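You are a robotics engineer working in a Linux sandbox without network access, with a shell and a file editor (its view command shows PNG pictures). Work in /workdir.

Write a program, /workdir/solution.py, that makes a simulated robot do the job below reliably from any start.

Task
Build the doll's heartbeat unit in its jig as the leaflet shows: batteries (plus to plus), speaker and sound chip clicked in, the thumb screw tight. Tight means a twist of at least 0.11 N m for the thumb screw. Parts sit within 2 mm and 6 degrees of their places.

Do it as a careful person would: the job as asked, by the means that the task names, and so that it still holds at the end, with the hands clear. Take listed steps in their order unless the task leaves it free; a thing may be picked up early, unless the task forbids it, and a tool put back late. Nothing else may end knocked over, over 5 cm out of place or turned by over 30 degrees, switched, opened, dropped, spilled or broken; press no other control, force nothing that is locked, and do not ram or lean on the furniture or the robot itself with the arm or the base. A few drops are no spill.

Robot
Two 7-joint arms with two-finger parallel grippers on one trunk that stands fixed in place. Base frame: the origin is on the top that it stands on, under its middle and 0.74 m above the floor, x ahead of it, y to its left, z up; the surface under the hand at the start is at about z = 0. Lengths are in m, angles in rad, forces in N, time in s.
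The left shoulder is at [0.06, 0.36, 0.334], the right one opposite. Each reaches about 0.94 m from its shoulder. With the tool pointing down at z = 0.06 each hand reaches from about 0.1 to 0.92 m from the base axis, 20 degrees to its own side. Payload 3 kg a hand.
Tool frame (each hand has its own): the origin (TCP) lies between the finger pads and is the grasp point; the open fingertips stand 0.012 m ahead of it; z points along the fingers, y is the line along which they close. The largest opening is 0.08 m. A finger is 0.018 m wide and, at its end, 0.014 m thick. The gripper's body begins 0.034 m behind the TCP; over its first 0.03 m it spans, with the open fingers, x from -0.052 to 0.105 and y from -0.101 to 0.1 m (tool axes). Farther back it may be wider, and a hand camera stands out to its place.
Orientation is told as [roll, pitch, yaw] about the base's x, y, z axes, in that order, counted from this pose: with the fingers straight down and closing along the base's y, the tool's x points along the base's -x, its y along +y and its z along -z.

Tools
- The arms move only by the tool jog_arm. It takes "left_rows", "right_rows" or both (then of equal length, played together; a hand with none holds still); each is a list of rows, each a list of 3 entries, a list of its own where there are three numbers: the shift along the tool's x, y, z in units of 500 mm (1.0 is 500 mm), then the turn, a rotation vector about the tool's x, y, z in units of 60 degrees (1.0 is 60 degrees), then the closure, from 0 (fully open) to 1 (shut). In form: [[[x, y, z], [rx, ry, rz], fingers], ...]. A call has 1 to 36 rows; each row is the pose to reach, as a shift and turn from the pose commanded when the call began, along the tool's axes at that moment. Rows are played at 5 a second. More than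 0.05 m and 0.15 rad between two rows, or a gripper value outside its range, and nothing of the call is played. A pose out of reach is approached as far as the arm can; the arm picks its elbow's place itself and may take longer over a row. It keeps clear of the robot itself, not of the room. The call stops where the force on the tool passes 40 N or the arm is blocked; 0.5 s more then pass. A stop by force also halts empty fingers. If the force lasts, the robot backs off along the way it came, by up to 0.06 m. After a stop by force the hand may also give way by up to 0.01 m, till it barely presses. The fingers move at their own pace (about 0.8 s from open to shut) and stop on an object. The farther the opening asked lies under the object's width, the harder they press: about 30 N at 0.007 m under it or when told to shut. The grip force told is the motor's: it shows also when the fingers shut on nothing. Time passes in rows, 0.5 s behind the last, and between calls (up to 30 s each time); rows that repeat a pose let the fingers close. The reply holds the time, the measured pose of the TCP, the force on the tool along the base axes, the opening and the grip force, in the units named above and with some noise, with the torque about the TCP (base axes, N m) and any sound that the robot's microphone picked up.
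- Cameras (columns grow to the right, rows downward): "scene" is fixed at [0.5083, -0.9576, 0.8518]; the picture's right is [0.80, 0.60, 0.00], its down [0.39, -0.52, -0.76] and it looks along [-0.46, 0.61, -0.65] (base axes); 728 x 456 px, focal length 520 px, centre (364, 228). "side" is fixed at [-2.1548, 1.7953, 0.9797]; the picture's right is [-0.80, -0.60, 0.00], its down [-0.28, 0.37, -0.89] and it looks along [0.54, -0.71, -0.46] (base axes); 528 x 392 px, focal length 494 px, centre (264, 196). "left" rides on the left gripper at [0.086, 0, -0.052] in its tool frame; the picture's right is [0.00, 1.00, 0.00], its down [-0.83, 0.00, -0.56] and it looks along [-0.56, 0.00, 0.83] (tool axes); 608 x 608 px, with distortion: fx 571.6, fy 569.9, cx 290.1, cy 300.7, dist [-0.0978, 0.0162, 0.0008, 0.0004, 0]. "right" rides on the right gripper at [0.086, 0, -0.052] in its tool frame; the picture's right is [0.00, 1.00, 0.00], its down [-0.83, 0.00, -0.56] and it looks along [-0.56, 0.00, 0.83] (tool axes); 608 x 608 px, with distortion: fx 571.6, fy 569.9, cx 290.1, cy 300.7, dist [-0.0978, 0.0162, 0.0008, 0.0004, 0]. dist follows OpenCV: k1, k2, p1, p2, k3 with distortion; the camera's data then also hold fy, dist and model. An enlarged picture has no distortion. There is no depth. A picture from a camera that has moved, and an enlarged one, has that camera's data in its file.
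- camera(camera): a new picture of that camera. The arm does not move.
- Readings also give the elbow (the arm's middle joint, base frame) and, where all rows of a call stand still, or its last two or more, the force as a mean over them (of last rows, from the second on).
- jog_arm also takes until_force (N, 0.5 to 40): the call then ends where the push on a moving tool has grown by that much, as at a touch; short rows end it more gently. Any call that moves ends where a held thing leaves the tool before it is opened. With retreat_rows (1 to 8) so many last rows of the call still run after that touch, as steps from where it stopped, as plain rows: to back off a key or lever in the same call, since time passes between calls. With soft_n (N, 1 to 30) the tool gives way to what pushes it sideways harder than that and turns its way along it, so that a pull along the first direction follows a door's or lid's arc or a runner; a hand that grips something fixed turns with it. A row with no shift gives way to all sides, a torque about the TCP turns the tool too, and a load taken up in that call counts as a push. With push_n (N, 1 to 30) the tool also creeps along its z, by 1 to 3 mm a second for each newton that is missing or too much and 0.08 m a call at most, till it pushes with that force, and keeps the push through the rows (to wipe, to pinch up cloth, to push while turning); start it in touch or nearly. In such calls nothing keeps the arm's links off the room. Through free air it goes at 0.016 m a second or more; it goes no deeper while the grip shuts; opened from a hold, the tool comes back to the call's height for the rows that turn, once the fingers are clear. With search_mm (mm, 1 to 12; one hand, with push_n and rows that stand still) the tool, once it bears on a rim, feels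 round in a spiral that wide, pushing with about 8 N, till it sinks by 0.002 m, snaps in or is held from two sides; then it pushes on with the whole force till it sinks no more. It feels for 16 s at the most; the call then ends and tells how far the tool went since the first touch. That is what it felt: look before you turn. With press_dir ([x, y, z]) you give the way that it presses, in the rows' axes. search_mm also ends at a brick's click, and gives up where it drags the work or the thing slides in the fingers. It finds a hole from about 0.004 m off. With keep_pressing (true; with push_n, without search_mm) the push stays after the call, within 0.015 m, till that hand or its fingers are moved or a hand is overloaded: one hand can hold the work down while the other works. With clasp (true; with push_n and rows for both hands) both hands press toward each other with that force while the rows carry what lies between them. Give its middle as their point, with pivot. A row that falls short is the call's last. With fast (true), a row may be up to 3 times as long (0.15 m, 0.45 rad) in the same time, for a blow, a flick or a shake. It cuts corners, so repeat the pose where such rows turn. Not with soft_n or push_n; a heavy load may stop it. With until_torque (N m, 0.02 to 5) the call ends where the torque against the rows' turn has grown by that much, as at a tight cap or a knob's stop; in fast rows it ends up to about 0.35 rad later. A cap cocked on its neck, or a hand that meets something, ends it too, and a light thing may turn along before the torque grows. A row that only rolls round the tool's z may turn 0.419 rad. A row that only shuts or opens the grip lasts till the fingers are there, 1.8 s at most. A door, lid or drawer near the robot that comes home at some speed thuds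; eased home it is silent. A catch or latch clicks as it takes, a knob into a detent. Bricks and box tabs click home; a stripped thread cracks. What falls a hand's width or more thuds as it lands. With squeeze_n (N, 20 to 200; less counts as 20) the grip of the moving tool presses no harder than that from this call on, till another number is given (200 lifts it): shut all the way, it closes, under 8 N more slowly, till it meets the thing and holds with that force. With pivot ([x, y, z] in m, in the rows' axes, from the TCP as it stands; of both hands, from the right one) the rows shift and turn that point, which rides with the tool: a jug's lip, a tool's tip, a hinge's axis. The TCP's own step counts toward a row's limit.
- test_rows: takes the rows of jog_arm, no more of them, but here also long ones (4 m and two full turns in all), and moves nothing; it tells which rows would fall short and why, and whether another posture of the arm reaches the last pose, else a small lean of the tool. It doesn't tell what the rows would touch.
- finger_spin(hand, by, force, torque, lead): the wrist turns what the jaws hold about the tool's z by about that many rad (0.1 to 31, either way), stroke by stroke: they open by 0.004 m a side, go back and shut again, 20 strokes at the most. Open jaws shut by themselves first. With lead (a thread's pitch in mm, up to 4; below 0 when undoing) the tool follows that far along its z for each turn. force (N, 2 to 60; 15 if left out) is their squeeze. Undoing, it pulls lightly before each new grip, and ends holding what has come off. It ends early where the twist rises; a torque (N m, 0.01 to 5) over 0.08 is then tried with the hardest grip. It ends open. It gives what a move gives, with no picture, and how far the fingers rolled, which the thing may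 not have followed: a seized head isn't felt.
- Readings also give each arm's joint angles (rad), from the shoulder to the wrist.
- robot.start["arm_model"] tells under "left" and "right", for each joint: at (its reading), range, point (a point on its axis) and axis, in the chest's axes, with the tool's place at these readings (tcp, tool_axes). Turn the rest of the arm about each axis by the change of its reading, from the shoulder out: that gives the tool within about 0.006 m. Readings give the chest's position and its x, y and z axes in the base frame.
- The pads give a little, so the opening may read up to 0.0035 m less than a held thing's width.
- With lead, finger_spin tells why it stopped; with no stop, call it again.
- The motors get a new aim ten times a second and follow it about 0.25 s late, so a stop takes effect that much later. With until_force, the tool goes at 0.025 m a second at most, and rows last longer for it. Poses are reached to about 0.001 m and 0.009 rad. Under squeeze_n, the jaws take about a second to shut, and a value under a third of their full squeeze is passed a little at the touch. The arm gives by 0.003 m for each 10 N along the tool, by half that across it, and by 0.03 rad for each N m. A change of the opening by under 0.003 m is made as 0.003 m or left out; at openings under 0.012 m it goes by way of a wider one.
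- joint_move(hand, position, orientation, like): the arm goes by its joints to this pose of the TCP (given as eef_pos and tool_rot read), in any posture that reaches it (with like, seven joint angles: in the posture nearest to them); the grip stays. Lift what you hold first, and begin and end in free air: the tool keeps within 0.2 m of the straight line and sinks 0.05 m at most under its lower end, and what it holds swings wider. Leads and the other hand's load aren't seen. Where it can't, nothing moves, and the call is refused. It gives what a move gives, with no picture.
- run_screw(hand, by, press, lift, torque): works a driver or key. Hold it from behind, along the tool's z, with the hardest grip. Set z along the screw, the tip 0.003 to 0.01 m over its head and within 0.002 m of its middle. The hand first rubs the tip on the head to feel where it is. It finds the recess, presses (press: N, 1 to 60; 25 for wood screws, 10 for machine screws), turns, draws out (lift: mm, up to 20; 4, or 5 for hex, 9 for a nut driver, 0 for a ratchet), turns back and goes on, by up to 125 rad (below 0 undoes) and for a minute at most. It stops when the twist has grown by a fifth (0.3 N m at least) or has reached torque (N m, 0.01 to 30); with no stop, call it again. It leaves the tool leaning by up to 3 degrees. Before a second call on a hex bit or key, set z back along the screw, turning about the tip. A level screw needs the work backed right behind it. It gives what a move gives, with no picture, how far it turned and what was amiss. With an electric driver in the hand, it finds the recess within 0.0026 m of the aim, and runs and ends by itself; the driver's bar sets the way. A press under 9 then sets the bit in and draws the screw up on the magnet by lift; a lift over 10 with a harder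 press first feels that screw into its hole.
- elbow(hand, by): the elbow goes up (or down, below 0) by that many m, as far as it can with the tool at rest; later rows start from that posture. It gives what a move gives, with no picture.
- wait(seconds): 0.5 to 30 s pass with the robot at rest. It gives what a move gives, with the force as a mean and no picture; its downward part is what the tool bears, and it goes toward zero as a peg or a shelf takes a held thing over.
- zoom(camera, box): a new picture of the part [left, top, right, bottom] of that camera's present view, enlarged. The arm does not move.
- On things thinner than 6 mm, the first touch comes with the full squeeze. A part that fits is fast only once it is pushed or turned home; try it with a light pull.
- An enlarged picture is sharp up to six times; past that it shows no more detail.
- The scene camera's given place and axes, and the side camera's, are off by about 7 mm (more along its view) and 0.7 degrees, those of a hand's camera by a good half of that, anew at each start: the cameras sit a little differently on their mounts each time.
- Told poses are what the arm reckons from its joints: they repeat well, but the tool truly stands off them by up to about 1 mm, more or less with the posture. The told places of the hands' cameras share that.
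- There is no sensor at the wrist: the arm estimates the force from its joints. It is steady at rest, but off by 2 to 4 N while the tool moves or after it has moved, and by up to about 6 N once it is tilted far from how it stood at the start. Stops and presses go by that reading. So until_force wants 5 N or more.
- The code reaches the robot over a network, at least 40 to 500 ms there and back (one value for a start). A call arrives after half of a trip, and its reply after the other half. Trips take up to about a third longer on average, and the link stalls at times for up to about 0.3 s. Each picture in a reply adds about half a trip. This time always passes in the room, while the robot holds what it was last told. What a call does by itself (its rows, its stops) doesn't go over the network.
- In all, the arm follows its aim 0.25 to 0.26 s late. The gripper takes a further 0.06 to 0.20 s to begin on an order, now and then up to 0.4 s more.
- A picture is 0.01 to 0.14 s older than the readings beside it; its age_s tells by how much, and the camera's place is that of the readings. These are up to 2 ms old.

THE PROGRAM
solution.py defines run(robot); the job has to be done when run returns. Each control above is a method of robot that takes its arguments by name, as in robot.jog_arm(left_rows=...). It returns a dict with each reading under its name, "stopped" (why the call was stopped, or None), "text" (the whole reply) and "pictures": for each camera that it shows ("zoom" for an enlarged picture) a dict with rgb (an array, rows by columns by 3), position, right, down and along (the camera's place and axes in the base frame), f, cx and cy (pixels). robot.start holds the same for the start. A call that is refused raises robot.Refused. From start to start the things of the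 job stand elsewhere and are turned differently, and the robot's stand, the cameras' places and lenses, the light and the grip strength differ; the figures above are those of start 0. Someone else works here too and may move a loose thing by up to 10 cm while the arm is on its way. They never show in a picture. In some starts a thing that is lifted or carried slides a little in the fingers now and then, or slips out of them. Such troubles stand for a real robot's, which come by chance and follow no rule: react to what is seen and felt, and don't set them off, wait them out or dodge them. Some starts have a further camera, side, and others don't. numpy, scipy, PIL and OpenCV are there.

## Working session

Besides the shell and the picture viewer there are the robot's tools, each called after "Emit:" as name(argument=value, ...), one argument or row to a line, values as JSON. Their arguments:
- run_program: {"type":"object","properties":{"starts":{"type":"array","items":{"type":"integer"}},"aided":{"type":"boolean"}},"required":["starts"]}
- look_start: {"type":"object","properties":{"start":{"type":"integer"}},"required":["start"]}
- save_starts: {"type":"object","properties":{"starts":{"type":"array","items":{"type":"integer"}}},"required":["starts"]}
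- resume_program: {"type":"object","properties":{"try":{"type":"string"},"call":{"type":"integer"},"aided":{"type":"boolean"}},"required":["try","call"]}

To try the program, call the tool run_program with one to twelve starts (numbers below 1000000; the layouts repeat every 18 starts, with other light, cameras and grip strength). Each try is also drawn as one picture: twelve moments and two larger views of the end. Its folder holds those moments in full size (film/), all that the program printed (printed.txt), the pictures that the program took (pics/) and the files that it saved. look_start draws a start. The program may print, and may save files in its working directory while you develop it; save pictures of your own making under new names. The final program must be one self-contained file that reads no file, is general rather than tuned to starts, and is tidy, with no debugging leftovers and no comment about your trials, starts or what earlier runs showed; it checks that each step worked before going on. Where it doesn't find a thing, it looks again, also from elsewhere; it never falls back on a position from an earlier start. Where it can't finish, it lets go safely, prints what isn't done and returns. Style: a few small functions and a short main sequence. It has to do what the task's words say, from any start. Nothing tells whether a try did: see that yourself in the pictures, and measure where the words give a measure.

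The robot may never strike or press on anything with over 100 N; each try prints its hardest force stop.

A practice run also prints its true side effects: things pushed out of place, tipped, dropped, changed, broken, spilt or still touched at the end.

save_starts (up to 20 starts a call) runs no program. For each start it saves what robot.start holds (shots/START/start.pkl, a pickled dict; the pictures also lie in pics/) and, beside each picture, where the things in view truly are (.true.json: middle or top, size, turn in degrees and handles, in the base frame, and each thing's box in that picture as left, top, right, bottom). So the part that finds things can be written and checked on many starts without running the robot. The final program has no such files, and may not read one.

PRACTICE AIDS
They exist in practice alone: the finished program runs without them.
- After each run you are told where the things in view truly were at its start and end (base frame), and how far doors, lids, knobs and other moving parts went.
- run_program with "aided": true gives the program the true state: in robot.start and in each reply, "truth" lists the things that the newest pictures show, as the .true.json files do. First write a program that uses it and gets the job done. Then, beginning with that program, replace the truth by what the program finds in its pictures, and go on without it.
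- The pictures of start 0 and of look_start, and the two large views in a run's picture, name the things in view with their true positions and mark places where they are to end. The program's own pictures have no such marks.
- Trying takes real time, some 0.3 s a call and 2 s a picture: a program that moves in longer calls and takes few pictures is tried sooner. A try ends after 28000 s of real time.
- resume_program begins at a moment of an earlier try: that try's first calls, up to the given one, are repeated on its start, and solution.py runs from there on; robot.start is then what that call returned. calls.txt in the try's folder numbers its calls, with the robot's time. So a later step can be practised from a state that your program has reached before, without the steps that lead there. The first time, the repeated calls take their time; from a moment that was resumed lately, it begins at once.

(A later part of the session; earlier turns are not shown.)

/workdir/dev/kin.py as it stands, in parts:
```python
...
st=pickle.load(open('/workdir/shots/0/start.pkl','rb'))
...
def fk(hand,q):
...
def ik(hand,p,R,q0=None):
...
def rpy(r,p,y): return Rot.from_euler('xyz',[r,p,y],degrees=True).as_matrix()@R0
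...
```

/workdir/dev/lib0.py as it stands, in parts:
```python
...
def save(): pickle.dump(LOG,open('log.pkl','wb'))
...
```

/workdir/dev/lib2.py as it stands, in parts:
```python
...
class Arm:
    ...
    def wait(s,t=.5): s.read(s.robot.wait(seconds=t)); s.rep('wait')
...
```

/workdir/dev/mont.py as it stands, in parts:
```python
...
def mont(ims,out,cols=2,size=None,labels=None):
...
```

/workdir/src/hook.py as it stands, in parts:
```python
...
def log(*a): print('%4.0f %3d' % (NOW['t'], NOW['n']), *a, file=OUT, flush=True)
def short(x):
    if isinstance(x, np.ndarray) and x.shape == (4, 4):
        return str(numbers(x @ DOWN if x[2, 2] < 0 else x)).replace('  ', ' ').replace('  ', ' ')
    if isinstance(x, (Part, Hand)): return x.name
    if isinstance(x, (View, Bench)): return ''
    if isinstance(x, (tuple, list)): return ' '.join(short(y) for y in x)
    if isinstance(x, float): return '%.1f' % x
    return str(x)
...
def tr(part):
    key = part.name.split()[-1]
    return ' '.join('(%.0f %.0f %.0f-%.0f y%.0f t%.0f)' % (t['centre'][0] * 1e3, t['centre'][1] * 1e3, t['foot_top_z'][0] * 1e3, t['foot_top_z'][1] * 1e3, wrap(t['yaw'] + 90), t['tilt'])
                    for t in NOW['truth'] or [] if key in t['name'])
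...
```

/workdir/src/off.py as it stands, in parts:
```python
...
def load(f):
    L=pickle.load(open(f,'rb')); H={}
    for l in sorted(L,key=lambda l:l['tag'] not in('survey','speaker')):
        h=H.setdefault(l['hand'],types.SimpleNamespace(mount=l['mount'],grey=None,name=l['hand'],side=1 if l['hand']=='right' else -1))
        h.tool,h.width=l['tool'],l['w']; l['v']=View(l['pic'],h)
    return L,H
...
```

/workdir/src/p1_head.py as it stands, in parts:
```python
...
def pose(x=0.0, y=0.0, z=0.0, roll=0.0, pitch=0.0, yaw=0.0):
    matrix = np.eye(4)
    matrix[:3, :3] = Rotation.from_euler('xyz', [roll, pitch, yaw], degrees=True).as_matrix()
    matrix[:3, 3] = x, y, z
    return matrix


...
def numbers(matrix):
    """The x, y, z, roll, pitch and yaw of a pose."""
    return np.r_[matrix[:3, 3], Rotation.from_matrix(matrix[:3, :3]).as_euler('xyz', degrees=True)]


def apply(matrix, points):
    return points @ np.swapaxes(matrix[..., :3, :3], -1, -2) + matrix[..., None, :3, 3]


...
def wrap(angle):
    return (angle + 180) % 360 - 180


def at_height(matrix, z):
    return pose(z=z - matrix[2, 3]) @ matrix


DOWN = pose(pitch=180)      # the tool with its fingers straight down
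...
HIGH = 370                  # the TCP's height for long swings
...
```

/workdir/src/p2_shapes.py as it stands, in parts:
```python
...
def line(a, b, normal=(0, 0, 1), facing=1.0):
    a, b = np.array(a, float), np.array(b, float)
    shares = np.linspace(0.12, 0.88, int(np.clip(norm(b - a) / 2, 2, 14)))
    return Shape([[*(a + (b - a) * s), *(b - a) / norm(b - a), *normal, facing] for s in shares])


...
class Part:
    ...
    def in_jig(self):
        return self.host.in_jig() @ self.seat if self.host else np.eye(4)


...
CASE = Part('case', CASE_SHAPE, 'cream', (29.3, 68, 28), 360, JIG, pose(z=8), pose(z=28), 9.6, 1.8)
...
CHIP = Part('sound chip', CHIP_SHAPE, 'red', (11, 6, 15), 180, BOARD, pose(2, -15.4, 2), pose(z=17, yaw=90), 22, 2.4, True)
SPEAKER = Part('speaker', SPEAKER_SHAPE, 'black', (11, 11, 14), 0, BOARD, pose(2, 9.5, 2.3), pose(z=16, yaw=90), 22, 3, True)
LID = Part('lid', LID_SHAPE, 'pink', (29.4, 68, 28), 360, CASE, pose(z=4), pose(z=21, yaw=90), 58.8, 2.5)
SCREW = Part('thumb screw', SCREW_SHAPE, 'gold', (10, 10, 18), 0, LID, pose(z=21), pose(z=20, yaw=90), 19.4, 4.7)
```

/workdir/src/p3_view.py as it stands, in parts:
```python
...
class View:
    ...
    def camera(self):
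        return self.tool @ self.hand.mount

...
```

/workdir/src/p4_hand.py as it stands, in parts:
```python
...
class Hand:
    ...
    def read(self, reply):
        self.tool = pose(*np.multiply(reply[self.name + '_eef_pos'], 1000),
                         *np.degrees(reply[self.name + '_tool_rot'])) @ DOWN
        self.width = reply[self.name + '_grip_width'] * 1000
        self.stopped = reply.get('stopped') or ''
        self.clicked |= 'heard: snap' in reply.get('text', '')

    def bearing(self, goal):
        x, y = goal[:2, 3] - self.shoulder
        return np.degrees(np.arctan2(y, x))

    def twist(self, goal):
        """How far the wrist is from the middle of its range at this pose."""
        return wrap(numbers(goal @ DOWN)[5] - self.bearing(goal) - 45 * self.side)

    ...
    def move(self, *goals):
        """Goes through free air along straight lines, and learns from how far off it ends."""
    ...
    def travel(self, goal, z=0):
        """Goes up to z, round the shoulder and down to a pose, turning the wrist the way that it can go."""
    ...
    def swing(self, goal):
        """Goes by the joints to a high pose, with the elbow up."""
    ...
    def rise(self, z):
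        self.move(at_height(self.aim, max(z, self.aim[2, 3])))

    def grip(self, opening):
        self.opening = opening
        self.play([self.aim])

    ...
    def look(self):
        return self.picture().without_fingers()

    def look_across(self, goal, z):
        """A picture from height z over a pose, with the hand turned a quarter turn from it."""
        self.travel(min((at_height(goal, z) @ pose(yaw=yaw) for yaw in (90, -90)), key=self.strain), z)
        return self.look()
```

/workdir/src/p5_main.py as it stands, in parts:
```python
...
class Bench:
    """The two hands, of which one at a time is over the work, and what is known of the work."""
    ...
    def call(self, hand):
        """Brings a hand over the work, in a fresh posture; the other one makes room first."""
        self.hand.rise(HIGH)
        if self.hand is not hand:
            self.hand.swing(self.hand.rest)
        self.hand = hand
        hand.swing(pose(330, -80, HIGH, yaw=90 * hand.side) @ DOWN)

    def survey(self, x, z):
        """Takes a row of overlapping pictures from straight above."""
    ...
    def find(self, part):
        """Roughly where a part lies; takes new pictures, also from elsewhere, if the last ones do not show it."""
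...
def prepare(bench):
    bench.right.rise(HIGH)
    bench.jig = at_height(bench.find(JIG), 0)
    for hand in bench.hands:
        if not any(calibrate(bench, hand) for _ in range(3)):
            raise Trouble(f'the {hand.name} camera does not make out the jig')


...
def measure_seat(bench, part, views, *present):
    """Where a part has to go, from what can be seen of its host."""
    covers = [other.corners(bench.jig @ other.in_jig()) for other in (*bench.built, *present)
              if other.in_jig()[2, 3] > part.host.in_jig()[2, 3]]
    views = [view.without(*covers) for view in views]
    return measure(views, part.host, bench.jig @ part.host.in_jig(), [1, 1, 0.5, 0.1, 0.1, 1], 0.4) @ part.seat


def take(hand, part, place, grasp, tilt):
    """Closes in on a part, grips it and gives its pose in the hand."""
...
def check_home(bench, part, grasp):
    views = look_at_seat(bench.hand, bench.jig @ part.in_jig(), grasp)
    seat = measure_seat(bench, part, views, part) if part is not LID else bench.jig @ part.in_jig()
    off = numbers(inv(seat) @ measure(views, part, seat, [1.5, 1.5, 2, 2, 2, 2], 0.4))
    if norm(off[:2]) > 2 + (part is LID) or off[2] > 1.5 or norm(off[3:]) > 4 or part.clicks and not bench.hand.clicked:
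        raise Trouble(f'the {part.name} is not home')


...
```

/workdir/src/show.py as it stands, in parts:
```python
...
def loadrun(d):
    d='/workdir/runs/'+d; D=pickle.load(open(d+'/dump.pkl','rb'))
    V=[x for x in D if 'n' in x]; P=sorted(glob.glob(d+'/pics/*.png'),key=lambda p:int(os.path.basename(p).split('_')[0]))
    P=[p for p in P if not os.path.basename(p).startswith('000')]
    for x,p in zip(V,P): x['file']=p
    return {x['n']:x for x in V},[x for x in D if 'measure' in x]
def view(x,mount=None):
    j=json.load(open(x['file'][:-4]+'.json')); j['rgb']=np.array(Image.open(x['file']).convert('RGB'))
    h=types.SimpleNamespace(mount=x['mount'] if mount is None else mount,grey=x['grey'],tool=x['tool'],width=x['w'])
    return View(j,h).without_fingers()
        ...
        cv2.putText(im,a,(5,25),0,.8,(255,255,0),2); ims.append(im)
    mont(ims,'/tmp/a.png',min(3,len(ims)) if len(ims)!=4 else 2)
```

```bash
cd /workdir/runs; for d in 023_start10 023_start15 023_start5 023_start6; do echo == $d; grep -B4 -A2 'passed its limit' $d/out.txt | cut -c1-170; done; echo; for d in 023_start4 023_start7; do grep -B1 -A3 'left the tool' $d/out.txt | egrep -v 'TROUBLE|spot|STOP' | cut -c1-170 | sed "s/^/$d /"; done
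```

```text
== 023_start10
 235  96 measure second battery [278.7 -26.6 50.3 -0.6 0.2 0.6] d[ 0. 0. 2.6 -0.3 0. 0.1] L 0.65 (303 -27 12-26 y0 t0) (278 -27 50-65 y0 t1)
 235  96 check_hold slid -0.6 w 49.2
 242  98 lower 10.5 () at [276.2 -27.2 34.7 -0.2 0.1 0. ] touch e[ 0.7 -0.3]
 252 103    HEARD heard: snap
 252 103    STOP jog_arm stopped in row 19 (left hand): the force on the tool passed its limit at 40 N (the readings are from after the stop); the commanded pose is now t
 252 103 lower 20.2 (12, 1) at [277.8 -27.2 38.6 -0.1 -0.3 0.4] touch e[0. 0.]
 262 108 measure case [290.3 -60.1 8.1 -0.1 -0. 0.2] d[ 0.3 0.5 0.5 -0. -0. -0. ] L 0.92 0.85 (290 -60 8-36 y0 t0)
== 023_start15
 296 144 lower 3.5 () at [ 292.2 -110.4 38.3 -0.2 -0.2 -90.4] touch e[ 0.6 -0.8]
 305 149 lower 21.2 (12, 1) at [ 292.3 -110.8 48.9 0.  0.1 -90.3] touch e[ 0.3 -1.2]
 308 150 lower 21.2 (20, 1) at [ 292.3 -110.5 48.9 0.  0.1 -90.3] touch e[ 0.3 -0.9]
 311 151    HEARD heard: snap
 311 151    STOP jog_arm stopped in row 14 (left hand): the force on the tool passed its limit at 52 N (the readings are from after the stop); the commanded pose is now t
 311 151 lower 20.1 (28, 1) at [ 292.9 -111.1 47.8 0.1 -0.1 -90.4] touch e[0. 0.]
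 319 156 measure board [290.4 -94.4 17.9 -0. 0.1 -0.3] d[ 0.6 -0.2 -0.5 -0. 0.1 -0.2] L 0.75 0.81 (291 -94 19-26 y0 t0)
== 023_start5
 309 152 take w 57.3 [-0.1 0. 0.2 0. 0. 0. ]
 311 154 measure case [290.4 -59.8 50.4 0. 0.2 -0.1] d[ 0. -0.2 2.2 -0.1 -0.1 -0.1] L 0.50 (290 -59 49-79 y0 t0)
 311 154 check_hold slid -0.2 w 57.3
 318 156 lower 5.6 () at [289.6 -60.3 25.3 -0.2 -0.2 90. ] touch e[-0.2 -0. ]
 333 157    STOP jog_arm stopped in row 2 (right hand): the force on the tool passed its limit at 40 N (the readings are from after the stop); the commanded pose is now t
 333 157 feel [290.4 -60.6 20.5 0. -0. 90.1]): the force on the tool passed 
 343 163 TROUBLE in measure the jig is not where it should be 
== 023_start6
 564 283 take w 57.6 [ 0.8 0. -0.3 0. 0. 0. ]
 566 285 measure case [290.3 -59.5 49.7 0.3 0. -0.2] d[ 0. 0. 1.8 0. 0. -0.1] L 0.51 (290 -60 49-78 y-1 t0)
 566 285 check_hold slid 0.2 w 57.6
 573 287 lower 5.0 () at [290.6 -58.4 25. 0. -0.2 89.8] touch e[0.4 0.6]
 583 288    STOP jog_arm stopped in row 2 (right hand): the force on the tool passed its limit at 40 N (the readings are from after the stop); the commanded pose is now t
 583 288 feel [290.5 -59.4 20.5 0.1 0.5 90. ]): the force on the tool passed 
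 593 294 TROUBLE in measure the jig is not where it should be 

023_start4  100  48 take w 9.0 [0.3 0. 0.1 0. 0. 0. ]
023_start4  126  64 find case [356.8 131.5 -2.4 0. 0. 3.2] (356 132 0-28 y3 t0)
023_start4 --
023_start4  153  77 take w 9.0 [0.1 0. 0.3 0. 0. 0. ]
023_start4  175  92 find case [346.8 111.3 0.6 0. 0. 0.6] (346 111 0-28 y1 t0)
023_start7  510 232 take w 49.0 [-0.1 0. 0.3 0. 0. 0. ]
023_start7  540 248 find second battery [ 318.1 -305.5 8.2 0.  0.  1.1] (317 -305 6-20 y0 t3) (303 -26 12-26 y0 t4)
023_start7 --
023_start7  863 389 take w 58.6 [ 0.2 0. -0.1 0. 0. 0. ]
023_start7  887 404 find lid [217.2 129.6 3. 0. 0. 20. ] (216 129 0-28 y19 t0)
```

```bash
cd /workdir/src; python - <<'E'
s=open('p5_main.py').read()
s=s.replace("""    seat = measure_seat(bench, part, views, part) if part is not LID else bench.jig @ part.in_jig()
""","""    seat = bench.jig @ part.in_jig() if part in (CASE, LID) else measure_seat(bench, part, views, part)
""")
open('p5_main.py','w').write(s)
s=open('p4_hand.py').read()
s=s.replace("""        return wrap(numbers(goal @ DOWN)[5] - self.bearing(goal) - 45 * self.side)""","""        return wrap(np.degrees(np.arctan2(-goal[0, 1], goal[1, 1])) - self.bearing(goal) - 45 * self.side)""")
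open('p4_hand.py','w').write(s)
E
cat > e3.py <<'E'

def exp(robot):
    bench = Bench(robot); prepare(bench)
    spots_ = {CHIP: (170, -110), SCREW: (130, -60), SPEAKER: (200, -220)}
    for part in CHIP, SCREW, SPEAKER:
        place = bench.find(part)
        hand, other = bench.right, bench.left
        bench.call(hand)
        grasp = part.grasp @ DOWN
        held = take(hand, part, place, grasp, 0.3)
        hand.rise(HIGH)
        hand.swing(pose(330, 0, 250, yaw=90) @ DOWN)
        log('J', robot.wait(seconds=0.5)['right_joint angles'])
        try:
            for cam in ([pose(330, 130, 235, roll=-90)] + [pose(330, 130, 235, roll=-90) @ pose(yaw=0)][:0]):
                # camera looks along -y
                cam = pose(330, 130, 245) @ pose(roll=90)
                for spin in 0, 180:
                    goal = cam @ pose(yaw=spin) @ inv(other.mount)
                    log('goal', short(goal), goal[:3, 2])
                    if goal[2, 2] < 0: break
                other.swing(pose(0, 100, 60) @ goal); other.move(goal)
                log('J', robot.wait(seconds=0.5)['left_joint angles'])
                other.look()
                hand.move(hand.aim @ pose(yaw=90)); other.look()
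                other.move(pose(0, 200, 60) @ goal); other.look()
                hand.move(hand.aim @ pose(yaw=-90)); other.look()
        except (Trouble, robot.Refused) as e: log('X', e)
        other.swing(other.rest)
        over = pose(*spots_[part], 40) @ inv(held)
        hand.travel(over); hand.grip(60); hand.rise(100)
        hand.opening = 80
        hand.look_across(over, 100); hand.travel(at_height(over, 70)); hand.look()
        log(part.name, tr(part))
    bench.survey(290, 460)
_run = exp
E
./build hook.py e3.py
```

```text
891 ../solution.py
```

Emit:
run_program(
  starts=[13],
  aided=true,
)

```text
start 13: the program crashed; ended at 209 s after 89 calls; force stops 2, the hardest at 47 N; side effects: none; picture: runs/024_start13/film.png
truly, at the start (base frame, m): heartbeat case middle [0.387, 0.136, 0.014], turned -59.0 degrees; circuit board middle [0.344, -0.222, 0.018], turned -88.0 degrees; heartbeat lid middle [0.222, 0.161, 0.014], turned -124.0 degrees; battery middle [0.318, -0.305, 0.013], turned -90.0 degrees; battery middle [0.362, -0.305, 0.013], turned -90.0 degrees; speaker middle [0.22, -0.199, 0.007], turned -74.0 degrees; sound chip middle [0.2, -0.004, 0.019], turned -90.0 degrees; thumb screw middle [0.2, -0.037, 0.015], turned -90.0 degrees; leaflet middle [0.569, -0.18, 0.133], turned -94.0 degrees; hollow doll leg middle [0.309, 0.312, 0.016], turned -90.0 degrees; hollow doll head middle [0.31, 0.395, 0.031], turned -90.0 degrees
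truly, at the end (base frame, m): 
Traceback (most recent call last):
  File "solution.py", line 852, in run
    try: _run(Spy(robot))
         ~~~~^^^^^^^^^^^^
  File "solution.py", line 865, in exp
    held = take(hand, part, place, grasp, 0.3)
  File "solution.py", line 820, in g
    try: r = f(*a, **k)
             ~^^^^^^^^^
  File "solution.py", line 672, in take
    views = [hand.look_across(place @ grasp, (place @ grasp)[2, 3] + 85)]
             ~~~~~~~~~~~~~~~~^^^^^^^^^^^^^^^^^^^^^^^^^^^^^^^^^^^^^^^^^^^
  File "solution.py", line 558, in look_across
    self.travel(min((at_height(goal, z) @ pose(yaw=yaw) for yaw in (90, -90)), key=self.strain), z)
    ~~~~~~~~~~~^^^^^^^^^^^^^^^^^^^^^^^^^^^^^^^^^^^^^^^^^^^^^^^^^^^^^^^^^^^^^^^^^^^^^^^^^^^^^^^^^^^^
  File "solution.py", line 514, in travel
    self.move(*[blend(swept(start, share), swept(end, share - 1), share) for share in shares], goal)
    ~~~~~~~~~^^^^^^^^^^^^^^^^^^^^^^^^^^^^^^^^^^^^^^^^^^^^^^^^^^^^^^^^^^^^^^^^^^^^^^^^^^^^^^^^^^^^^^^
  File "solution.py", line 820, in g
    try: r = f(*a, **k)
             ~^^^^^^^^^
  File "solution.py", line 503, in move
    raise Trouble(f'the {self.name} arm did not get through')
<run_path>.Trouble: the right arm did not get through
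```

```bash
cd /workdir; dev/o 024_start13 220 | tail -n +4 | grep -v '^ *File\|^   ' | head -30
```

```text
  52  25 calibrate right True [290.8 -60.1 -0.1 0. -0. -0. ]
  68  30 move off [-0.4  1.8  0.2]
  80  37 calibrate left True [289.9 -60.1 -0.3 -0. -0. 0.2]
  80  37 spot sound chip 0.88
  80  37 find sound chip [201.9 -4.2 12.7 0. 0. -0.3] (200 -4 12-27 y0 t0)
  97  41 move off [-1.2  1.4  1.3]
  97  42 measure sound chip [199.8 -3.2 11.3 -0.1 -0.2 -0.6] d[-2.1 0.9 -1.5 -0.1 -0.2 -0.3] L 0.96 (200 -4 12-27 y0 t0)
 102  44 measure sound chip [200.9 -3.4 11.7 -0.3 -0.1 0. ] d[ 1.1 -0.2 0.4 -0.2 0.1 0.6] L 0.82 0.96 (200 -4 12-27 y0 t0)
 106  46 lower -0.1 () at [200.9 -2.7 28.6 0.1 0.4 90. ]  e[-0.   0.3]
 107  47 take w 21.0 [0.6 0. 0. 0. 0. 0. ]
 113  50 J [0.902, -0.176, 0.026, 2.501, 0.005, 0.815, -0.649]
 113  50 goal [335.1 37.4 287.1 -0.1 -56.2 -89.8] [ 0.  -0.8 -0.6]
 118  52    STOP jog_arm stopped in row 5 (left hand): the force on the tool passed its limit at 40 N (the readings are from after the stop) (hand on the other arm); the comma
 118  52 TROUBLE in move the left arm did not get through
 118  52 X the left arm did not get through
 128  54 move off [-0.7 -2.   0.3]
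 138  60 sound chip (195 -118 0-12 y-5 t90)
 138  60 spot thumb screw 0.83
 138  60 find thumb screw [200. -36.7 6.9 0. 0. 0. ] (200 -37 6-24 y0 t0)
 151  64 measure thumb screw [200.4 -37.1 5.3 -0.3 -0.2 -0. ] d[ 0.4 -0.3 -1.6 -0.3 -0.2 -0. ] L 0.78 (200 -37 6-24 y0 t0)
 156  66 measure thumb screw [200.9 -37.2 6.3 -0.5 -0.3 0. ] d[ 0.5 -0.1 1. -0.3 -0.1 -0. ] L 0.79 0.71 (200 -37 6-24 y0 t0)
 160  68 lower -0.0 () at [200.9 -36.5 26.3 -0.4 0.5 89.7]  e[-0.   0.1]
 161  69 take w 18.9 [0.5 0. 0.1 0. 0. 0. ]
 167  72 J [0.911, -0.178, 0.017, 2.503, 0.0, 0.817, -0.641]
 167  72 goal [335.1 37.4 287.1 -0.1 -56.2 -89.8] [ 0.  -0.8 -0.6]
 174  75 J [1.229, -0.504, -0.476, 2.81, 1.457, 0.464, -2.115]
 176  77    STOP jog_arm stopped in row 9 (right hand): the force on the tool passed its limit at 47 N (the readings are from after the stop) (hand on the other arm); the comm
 176  77 TROUBLE in move the right arm did not get through
 176  77 X the right arm did not get through
 195  85 thumb screw (145 -95 1-19 y-144 t179)
```

```bash
cd /workdir; dev/o 024_start13 220 | grep -A6 ' 85 thumb' | tail -6| cut -c1-200; cd src; cat > full.py <<'E'
from show import *
ims=[]
for a in sys.argv[1:]:
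    if 'start' in a: V,M=loadrun(a); continue
    n=min(V,key=lambda k:abs(k-int(a))); im=view(V[n]).rgb.clip(0,255).astype(np.uint8); cv2.putText(im,str(n),(5,25),0,.8,(255,255,0),2); ims.append(cv2.resize(im,(450,450),interpolation=cv2.INTER_AREA))
mont(ims,'/tmp/a.png',min(3,len(ims)) if len(ims)!=4 else 2)
E
python full.py 024_start13 76 58 60 83 85
```

```text
 195  85 spot speaker 0.85
 195  85 find speaker [ 220.3 -198.5 -0.3 0.  0.  0. ] (220 -199 0-14 y16 t0)
 208  88    SHORT ['right hand out of reach, approached as far as the arm can: row 11 (row 11: joint 2, 4 at its end (1 is at the shoulder); short by 0.005 m and 0.017 rad)'] [-0.942, -0.482, 0.014, 2
 209  89    SHORT ['right hand out of reach, approached as far as the arm can: row 1 (row 1: joint 2, 4 at its end (1 is at the shoulder); short by 0.019 m and 0.087 rad)'] [-0.942, -0.482, 0.014, 2.4
 209  89 TROUBLE in move the right arm did not get through
 209  89 Traceback (most recent call last):
```

View /tmp/a.png

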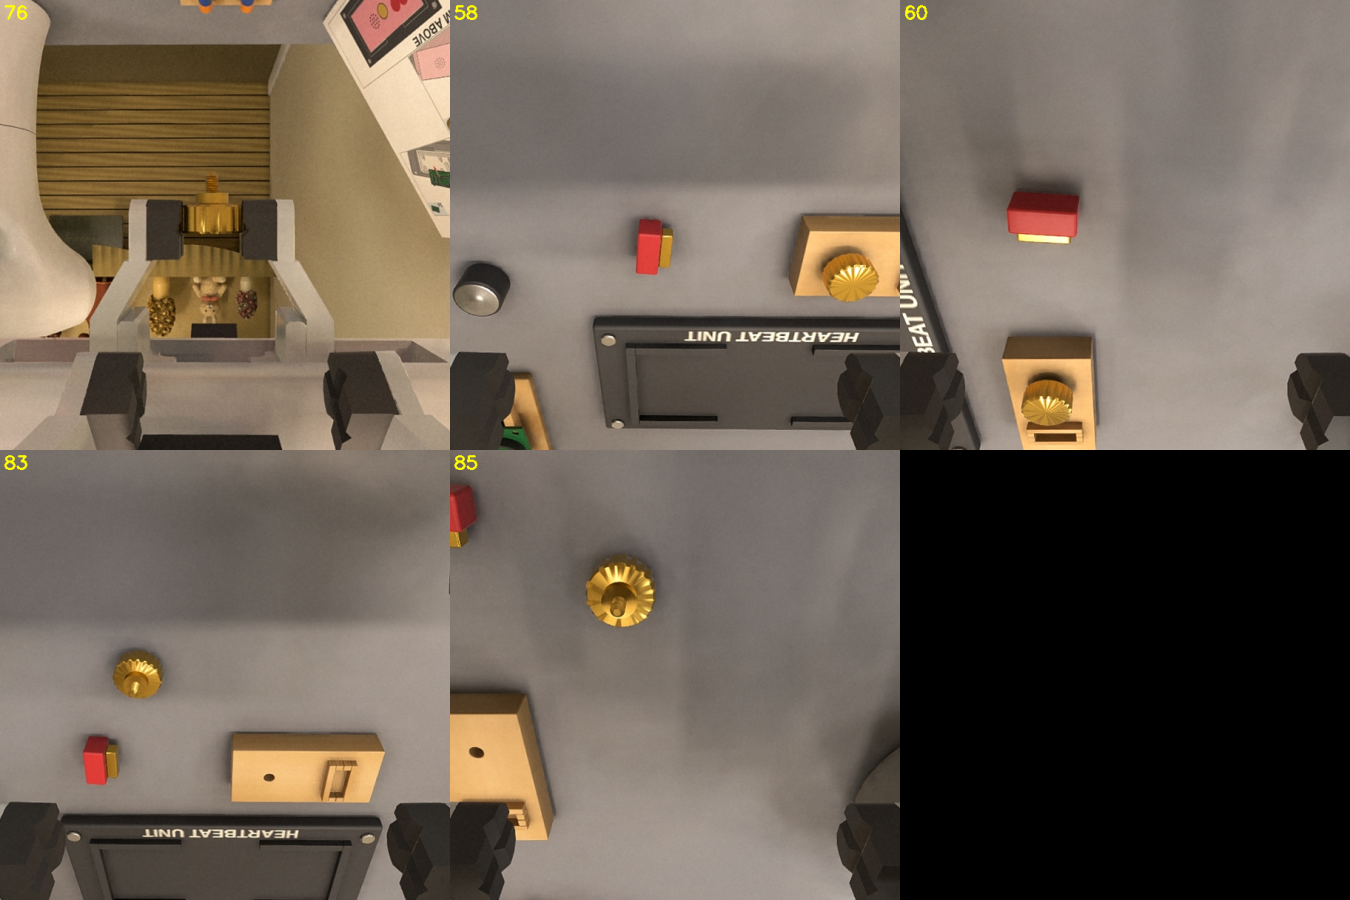

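```bash
cd /workdir/src; cat > e3.py <<'E'

def exp(robot):
    bench = Bench(robot); prepare(bench)
    hand, other = bench.right, bench.left
    Z = []
    def shot(tag, box=None):
        r = robot.zoom(camera='left', box=box) if box else robot.camera(camera='left')
        p = r['pictures']['zoom' if box else 'left']
        Z.append(dict(tag=tag, pic=p, left=other.tool.copy(), mount=other.mount.copy(), right=hand.tool.copy(), w=hand.width))
        pickle.dump(Z, open('z.pkl', 'wb'))
    for part, at in (CHIP, (170, -110)), (SCREW, (200, -140)):
        place = bench.find(part)
        bench.call(hand)
        grasp = part.grasp @ DOWN
        held = take(hand, part, place, grasp, 0.3)
        hand.rise(HIGH)
        hand.swing(pose(330, 0, 250, yaw=90) @ DOWN)
        goal = pose(330, 330, 250) @ pose(roll=90) @ inv(other.mount)
        other.swing(pose(0, 50, 50) @ goal); other.move(goal)
        for yaw in 90, -90:
            shot(part.name, [0, 0, 608, 608]); shot(part.name, [240, 250, 340, 350])
            hand.move(hand.aim @ pose(yaw=yaw))
        other.swing(other.rest)
        over = pose(*at, 30) @ inv(held)
        hand.travel(over); hand.grip(60); hand.rise(100)
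        hand.opening = 80
        hand.look_across(over, 100); hand.travel(at_height(over, 70)); hand.look()
        log(part.name, tr(part))
    bench.survey(290, 460)
_run = exp
E
./build hook.py e3.py
```

```text
885 ../solution.py
```

Emit:
run_program(
  starts=[13],
  aided=true,
)

```text
start 13: the program ran to its end; ended at 224 s after 104 calls; force stops 0; side effects: none; picture: runs/025_start13/film.png
truly, at the start (base frame, m): heartbeat case middle [0.387, 0.136, 0.014], turned -59.0 degrees; circuit board middle [0.344, -0.222, 0.018], turned -88.0 degrees; heartbeat lid middle [0.222, 0.161, 0.014], turned -124.0 degrees; battery middle [0.318, -0.305, 0.013], turned -90.0 degrees; battery middle [0.362, -0.305, 0.013], turned -90.0 degrees; speaker middle [0.22, -0.199, 0.007], turned -74.0 degrees; sound chip middle [0.2, -0.004, 0.019], turned -90.0 degrees; thumb screw middle [0.2, -0.037, 0.015], turned -90.0 degrees; leaflet middle [0.569, -0.18, 0.133], turned -94.0 degrees; hollow doll leg middle [0.309, 0.312, 0.016], turned -90.0 degrees; hollow doll head middle [0.31, 0.395, 0.031], turned -90.0 degrees
truly, at the end (base frame, m): heartbeat case middle [0.387, 0.136, 0.014], turned -59.0 degrees; circuit board middle [0.344, -0.222, 0.018], turned -88.0 degrees; heartbeat lid middle [0.222, 0.161, 0.014], turned -124.0 degrees; battery middle [0.318, -0.305, 0.013], turned -90.0 degrees; battery middle [0.362, -0.305, 0.013], turned -90.0 degrees; speaker middle [0.22, -0.199, 0.007], turned -74.0 degrees; sound chip middle [0.098, -0.087, 0.006], turned -100.0 degrees; thumb screw middle [0.199, -0.14, 0.009], turned -90.0 degrees; yellow weight middle [0.228, 0.54, 0.016], turned -90.0 degrees; leaflet middle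 [0.569, 0.66, 0.133], turned -90.0 degrees; yellow plug middle [0.172, 0.526, 0.01], turned -90.0 degrees; hollow doll head middle [0.31, 0.395, 0.031], turned -90.0 degrees
```

```bash
cd /workdir/src; grep -E '^ +[0-9]+ +[0-9]+ (sound|thumb)' ../runs/025_start13/out.txt; cat > t9.py <<'E'
from show import *
Z=pickle.load(open('/workdir/runs/025_start13/z.pkl','rb'))
ims=[]
for k,(lo,hi,s,ax) in ((0,((-130,-200),(130,30),2.4,1)),(2,((-130,-200),(130,30),2.4,0)),(1,((-18,-4),(18,26),12,1)),(3,((-18,-4),(18,26),12,0)),(5,((-18,-4),(18,26),12,1))):
    z=Z[k]; p=z['pic']; cam=z['left']@z['mount']
    # zoom camera relative to the nominal picture camera: same centre
    nominal=Z[0]['pic']; R=(np.array([nominal['right'],nominal['down'],nominal['along']])@np.array([p['right'],p['down'],p['along']]).T)
    xs,zs=np.meshgrid(np.arange(lo[0],hi[0],1/s),np.arange(lo[1],hi[1],1/s))
    P=np.zeros(xs.shape+(3,)); P[...,ax]=xs; P[...,2]=zs
    c=apply(inv(cam)@z['right'],P.reshape(-1,3))@R
    uv=(c[:,:2]/c[:,2:]*p['f']+[p['cx']-.5,p['cy']-.5]).reshape(xs.shape+(2,)).astype(np.float32)
    im=cv2.remap(p['rgb'],uv,None,cv2.INTER_CUBIC); g=20 if s<5 else 2
    ov=im.copy()
    for x in np.arange(-200,200,g): 
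        cv2.line(ov,(int((x-lo[0])*s),0),(int((x-lo[0])*s),999),(255,0,0) if x==0 else (0,255,255),1); cv2.line(ov,(0,int((x-lo[1])*s)),(999,int((x-lo[1])*s)),(255,0,0) if x==0 else (0,255,255),1)
    ims.append(cv2.addWeighted(im,.75,ov,.25,0))
top=np.hstack(ims[:2]); bot=np.hstack(ims[2:]); W=max(top.shape[1],bot.shape[1])
Image.fromarray(np.vstack([np.pad(a,((0,0),(0,W-a.shape[1]),(0,0))) for a in (top,bot)])).save('/tmp/a.png')
E
python t9.py
```

```text
 144  65 sound chip (170 -152 0-12 y-1 t90)
 203  92 thumb screw (199 -140 0-19 y0 t0)
```

View /tmp/a.png

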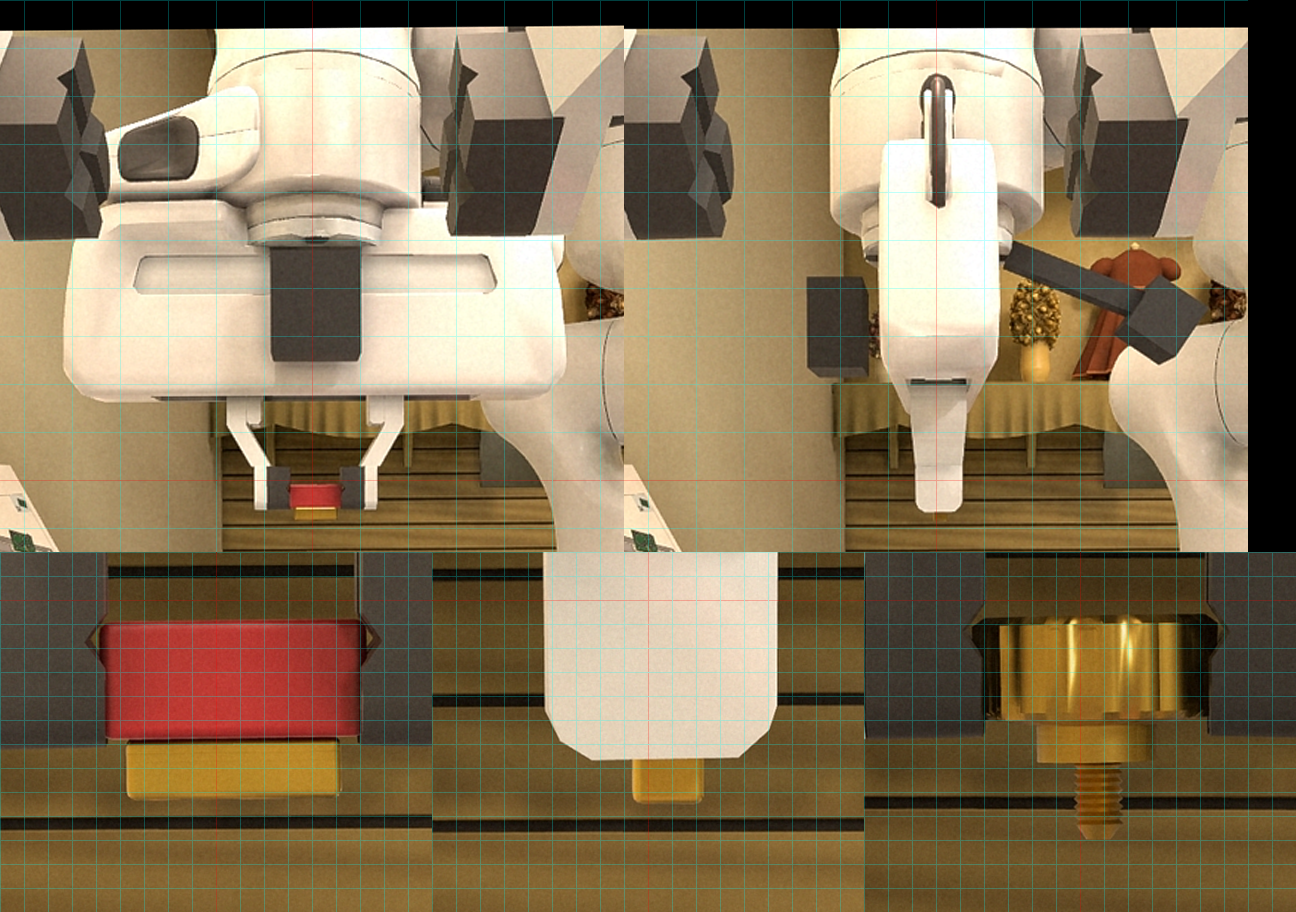

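```bash
cd /workdir
cat dev/kin.py | head -60
```

```text
import numpy as np, pickle
from scipy.spatial.transform import Rotation as Rot
from scipy.optimize import least_squares
st=pickle.load(open('/workdir/shots/0/start.pkl','rb'))
R0=np.diag([-1.,1,-1])
def fk(hand,q):
    m=st['arm_model'][hand]
    R=np.eye(3);t=np.zeros(3);pts=[]
    for a,p,ax,qq in zip(m['at'],m['point'],m['axis'],q):
        p=np.array(p);ax=np.array(ax);ax=ax/np.linalg.norm(ax)
        pts.append(R@p+t+[0,0,.334])
        Ri=Rot.from_rotvec(ax*(qq-a)).as_matrix()
        t=R@(p-Ri@p)+t;R=R@Ri
    return R@np.array(m['tcp'])+t+[0,0,.334], R@np.array(m['tool_axes']).T,pts
def ik(hand,p,R,q0=None):
    m=st['arm_model'][hand];rg=np.array(m['range'])
    if q0 is None:
        s=1 if hand=='right' else -1
        az=np.arctan2(p[1]+s*.36,p[0]-.06)*s
        q0=np.array([az,0.2,0,2.5,0,1.5,-0.5])
    def f(q):
        a,b,_=fk(hand,q)
        return np.r_[(a-p)*10,Rot.from_matrix(b@R.T).as_rotvec(),q[2]*0.003]
    r=least_squares(f,np.clip(q0,rg[:,0]+1e-3,rg[:,1]-1e-3),bounds=(rg[:,0],rg[:,1]))
    return r.x,np.linalg.norm(r.fun[:6])
def rpy(r,p,y): return Rot.from_euler('xyz',[r,p,y],degrees=True).as_matrix()@R0
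if __name__=='__main__':
    np.set_printoptions(precision=2,suppress=True)
    for n,p in dict(spk=(.187,-.175,.015),spk2=(.222,-.195,.015),spk3=(.15,-.2,.015),bat=(.318,-.305,.02),batup=(.318,-.305,.12),jig=(.3,-.03,.02),lid=(.108,.061,.02),lid2=(.146,.136,.02),case=(.41,.13,.02),chip=(.2,-.004,.02)).items():
        for h,y in (('right',90),('left',-90)):
            q,e=ik(h,np.array(p),rpy(0,0,y));print(n,h,q,round(e,4))
```

```bash
cd /workdir/dev; cat > k2.py <<'E'
from kin import *
np.set_printoptions(precision=2,suppress=True,linewidth=200)
rg=np.array(st['arm_model']['right']['range']); print(rg.T)
for p in (.33,0,.22),(.40,0,.22),(.40,0,.3):
  for head in 0,25:
    q=None
    for lam in 0,45,65,88:
        R=Rot.from_euler('z',-head,degrees=True).as_matrix()@rpy(lam,0,90)[:]*1 if 0 else Rot.from_euler('z',-head,degrees=True).as_matrix()@Rot.from_euler('x',lam,degrees=True).as_matrix()@rpy(0,0,90)
        q,e=ik('right',np.array(p),R,q if q is not None else np.array([.9,0,0,2.3,0,.9,-.6])); pts=fk('right',q)[2]
        print(p,head,lam,q,round(e,3),'margin %.2f'%min((q-rg[:,0]).min(),(rg[:,1]-q).min()),'elbow',pts[3],'wrist',pts[5])
E
python k2.py
```

```text
[[-2.86 -1.73 -2.86  0.1  -2.86 -0.58 -3.65]
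 [ 2.86  1.73  2.86  3.04  2.86  3.12  2.08]]
(0.33, 0, 0.22) 0 0 [ 0.93 -0.12  0.    2.53 -0.    0.73 -0.64] 0.0 margin 0.51 elbow [ 0.09 -0.32  0.66] wrist [ 0.28 -0.07  0.43]
(0.33, 0, 0.22) 0 45 [ 0.9  -0.19 -0.    2.7   1.63  0.46 -2.15] 0.0 margin 0.34 elbow [ 0.07 -0.34  0.66] wrist [ 0.26 -0.11  0.4 ]
(0.33, 0, 0.22) 0 65 [ 0.74 -0.16 -0.    2.75  1.99  0.82 -2.59] 0.0 margin 0.29 elbow [ 0.08 -0.34  0.66] wrist [ 0.28 -0.16  0.38]
(0.33, 0, 0.22) 0 88 [ 0.57  0.02 -0.    2.79  2.1   1.36 -2.86] 0.0 margin 0.24 elbow [ 0.13 -0.31  0.65] wrist [ 0.31 -0.2   0.31]
(0.33, 0, 0.22) 25 0 [ 0.93 -0.12  0.    2.53 -0.    0.73 -0.21] 0.0 margin 0.51 elbow [ 0.09 -0.32  0.66] wrist [ 0.28 -0.07  0.43]
(0.33, 0, 0.22) 25 45 [ 0.68 -0.03 -0.    2.89 -0.64 -0.54  0.23] 0.0 margin 0.03 elbow [ 0.12 -0.31  0.65] wrist [ 0.26 -0.2   0.31]
(0.33, 0, 0.22) 25 65 [ 2.32 -0.74 -1.61  2.95  0.   -0.58 -0.84] 0.235 margin 0.00 elbow [ 0.27 -0.46  0.56] wrist [ 0.22 -0.18  0.29]
(0.33, 0, 0.22) 25 88 [ 2.15 -1.73 -2.06  2.92 -0.43 -0.58 -1.66] 0.26 margin 0.00 elbow [ 0.29 -0.58  0.25] wrist [ 0.21 -0.19  0.23]
(0.4, 0, 0.22) 0 0 [ 0.81  0.   -0.    2.38 -0.    0.76 -0.76] 0.0 margin 0.66 elbow [ 0.12 -0.3   0.65] wrist [ 0.34 -0.06  0.43]
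(0.4, 0, 0.22) 0 45 [ 0.75 -0.06  0.    2.55  1.48  0.55 -2.12] 0.0 margin 0.49 elbow [ 0.11 -0.32  0.65] wrist [ 0.33 -0.11  0.4 ]
(0.4, 0, 0.22) 0 65 [ 0.61 -0.02 -0.    2.59  1.85  0.88 -2.53] 0.0 margin 0.45 elbow [ 0.12 -0.32  0.65] wrist [ 0.35 -0.16  0.37]
(0.4, 0, 0.22) 0 88 [ 0.47  0.14 -0.    2.61  2.    1.37 -2.79] 0.0 margin 0.42 elbow [ 0.17 -0.3   0.64] wrist [ 0.37 -0.2   0.31]
(0.4, 0, 0.22) 25 0 [ 0.81  0.   -0.    2.38 -0.    0.76 -0.32] 0.0 margin 0.66 elbow [ 0.12 -0.3   0.65] wrist [ 0.34 -0.06  0.43]
(0.4, 0, 0.22) 25 45 [ 0.9  -0.04  0.    2.51  2.08  0.19 -2.26] 0.0 margin 0.53 elbow [ 0.1  -0.31  0.65] wrist [ 0.29 -0.07  0.41]
(0.4, 0, 0.22) 25 65 [ 0.76 -0.07 -0.    2.63  2.52  0.61 -2.78] 0.0 margin 0.34 elbow [ 0.1  -0.32  0.66] wrist [ 0.31 -0.13  0.38]
(0.4, 0, 0.22) 25 88 [ 0.65  0.03 -0.    2.76  2.62  1.23 -2.97] 0.0 margin 0.24 elbow [ 0.13 -0.3   0.65] wrist [ 0.3  -0.18  0.31]
(0.4, 0, 0.3) 0 0 [ 0.81 -0.12 -0.    2.29  0.    0.97 -0.76] 0.0 margin 0.74 elbow [ 0.09 -0.33  0.66] wrist [ 0.34 -0.06  0.51]
(0.4, 0, 0.3) 0 45 [ 0.73 -0.24 -0.    2.56  1.21  0.6  -1.81] 0.0 margin 0.48 elbow [ 0.06 -0.36  0.66] wrist [ 0.31 -0.13  0.46]
(0.4, 0, 0.3) 0 65 [ 0.62 -0.22 -0.    2.6   1.69  0.84 -2.28] 0.0 margin 0.44 elbow [ 0.07 -0.35  0.66] wrist [ 0.33 -0.16  0.44]
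(0.4, 0, 0.3) 0 88 [ 0.49 -0.1  -0.    2.65  1.97  1.28 -2.6 ] 0.0 margin 0.39 elbow [ 0.11 -0.34  0.66] wrist [ 0.36 -0.2   0.38]
(0.4, 0, 0.3) 25 0 [ 0.81 -0.12 -0.    2.29  0.    0.97 -0.32] 0.0 margin 0.74 elbow [ 0.09 -0.33  0.66] wrist [ 0.34 -0.06  0.51]
(0.4, 0, 0.3) 25 45 [ 0.93 -0.25 -0.    2.6   1.47  0.15 -1.61] 0.0 margin 0.44 elbow [ 0.06 -0.36  0.66] wrist [ 0.26 -0.09  0.45]
(0.4, 0, 0.3) 25 65 [ 0.81 -0.26 -0.    2.6   2.35  0.43 -2.54] 0.0 margin 0.43 elbow [ 0.06 -0.36  0.66] wrist [ 0.29 -0.12  0.45]
(0.4, 0, 0.3) 25 88 [ 0.68 -0.22 -0.    2.76  2.59  1.   -2.84] 0.0 margin 0.27 elbow [ 0.07 -0.35  0.66] wrist [ 0.29 -0.17  0.39]
```

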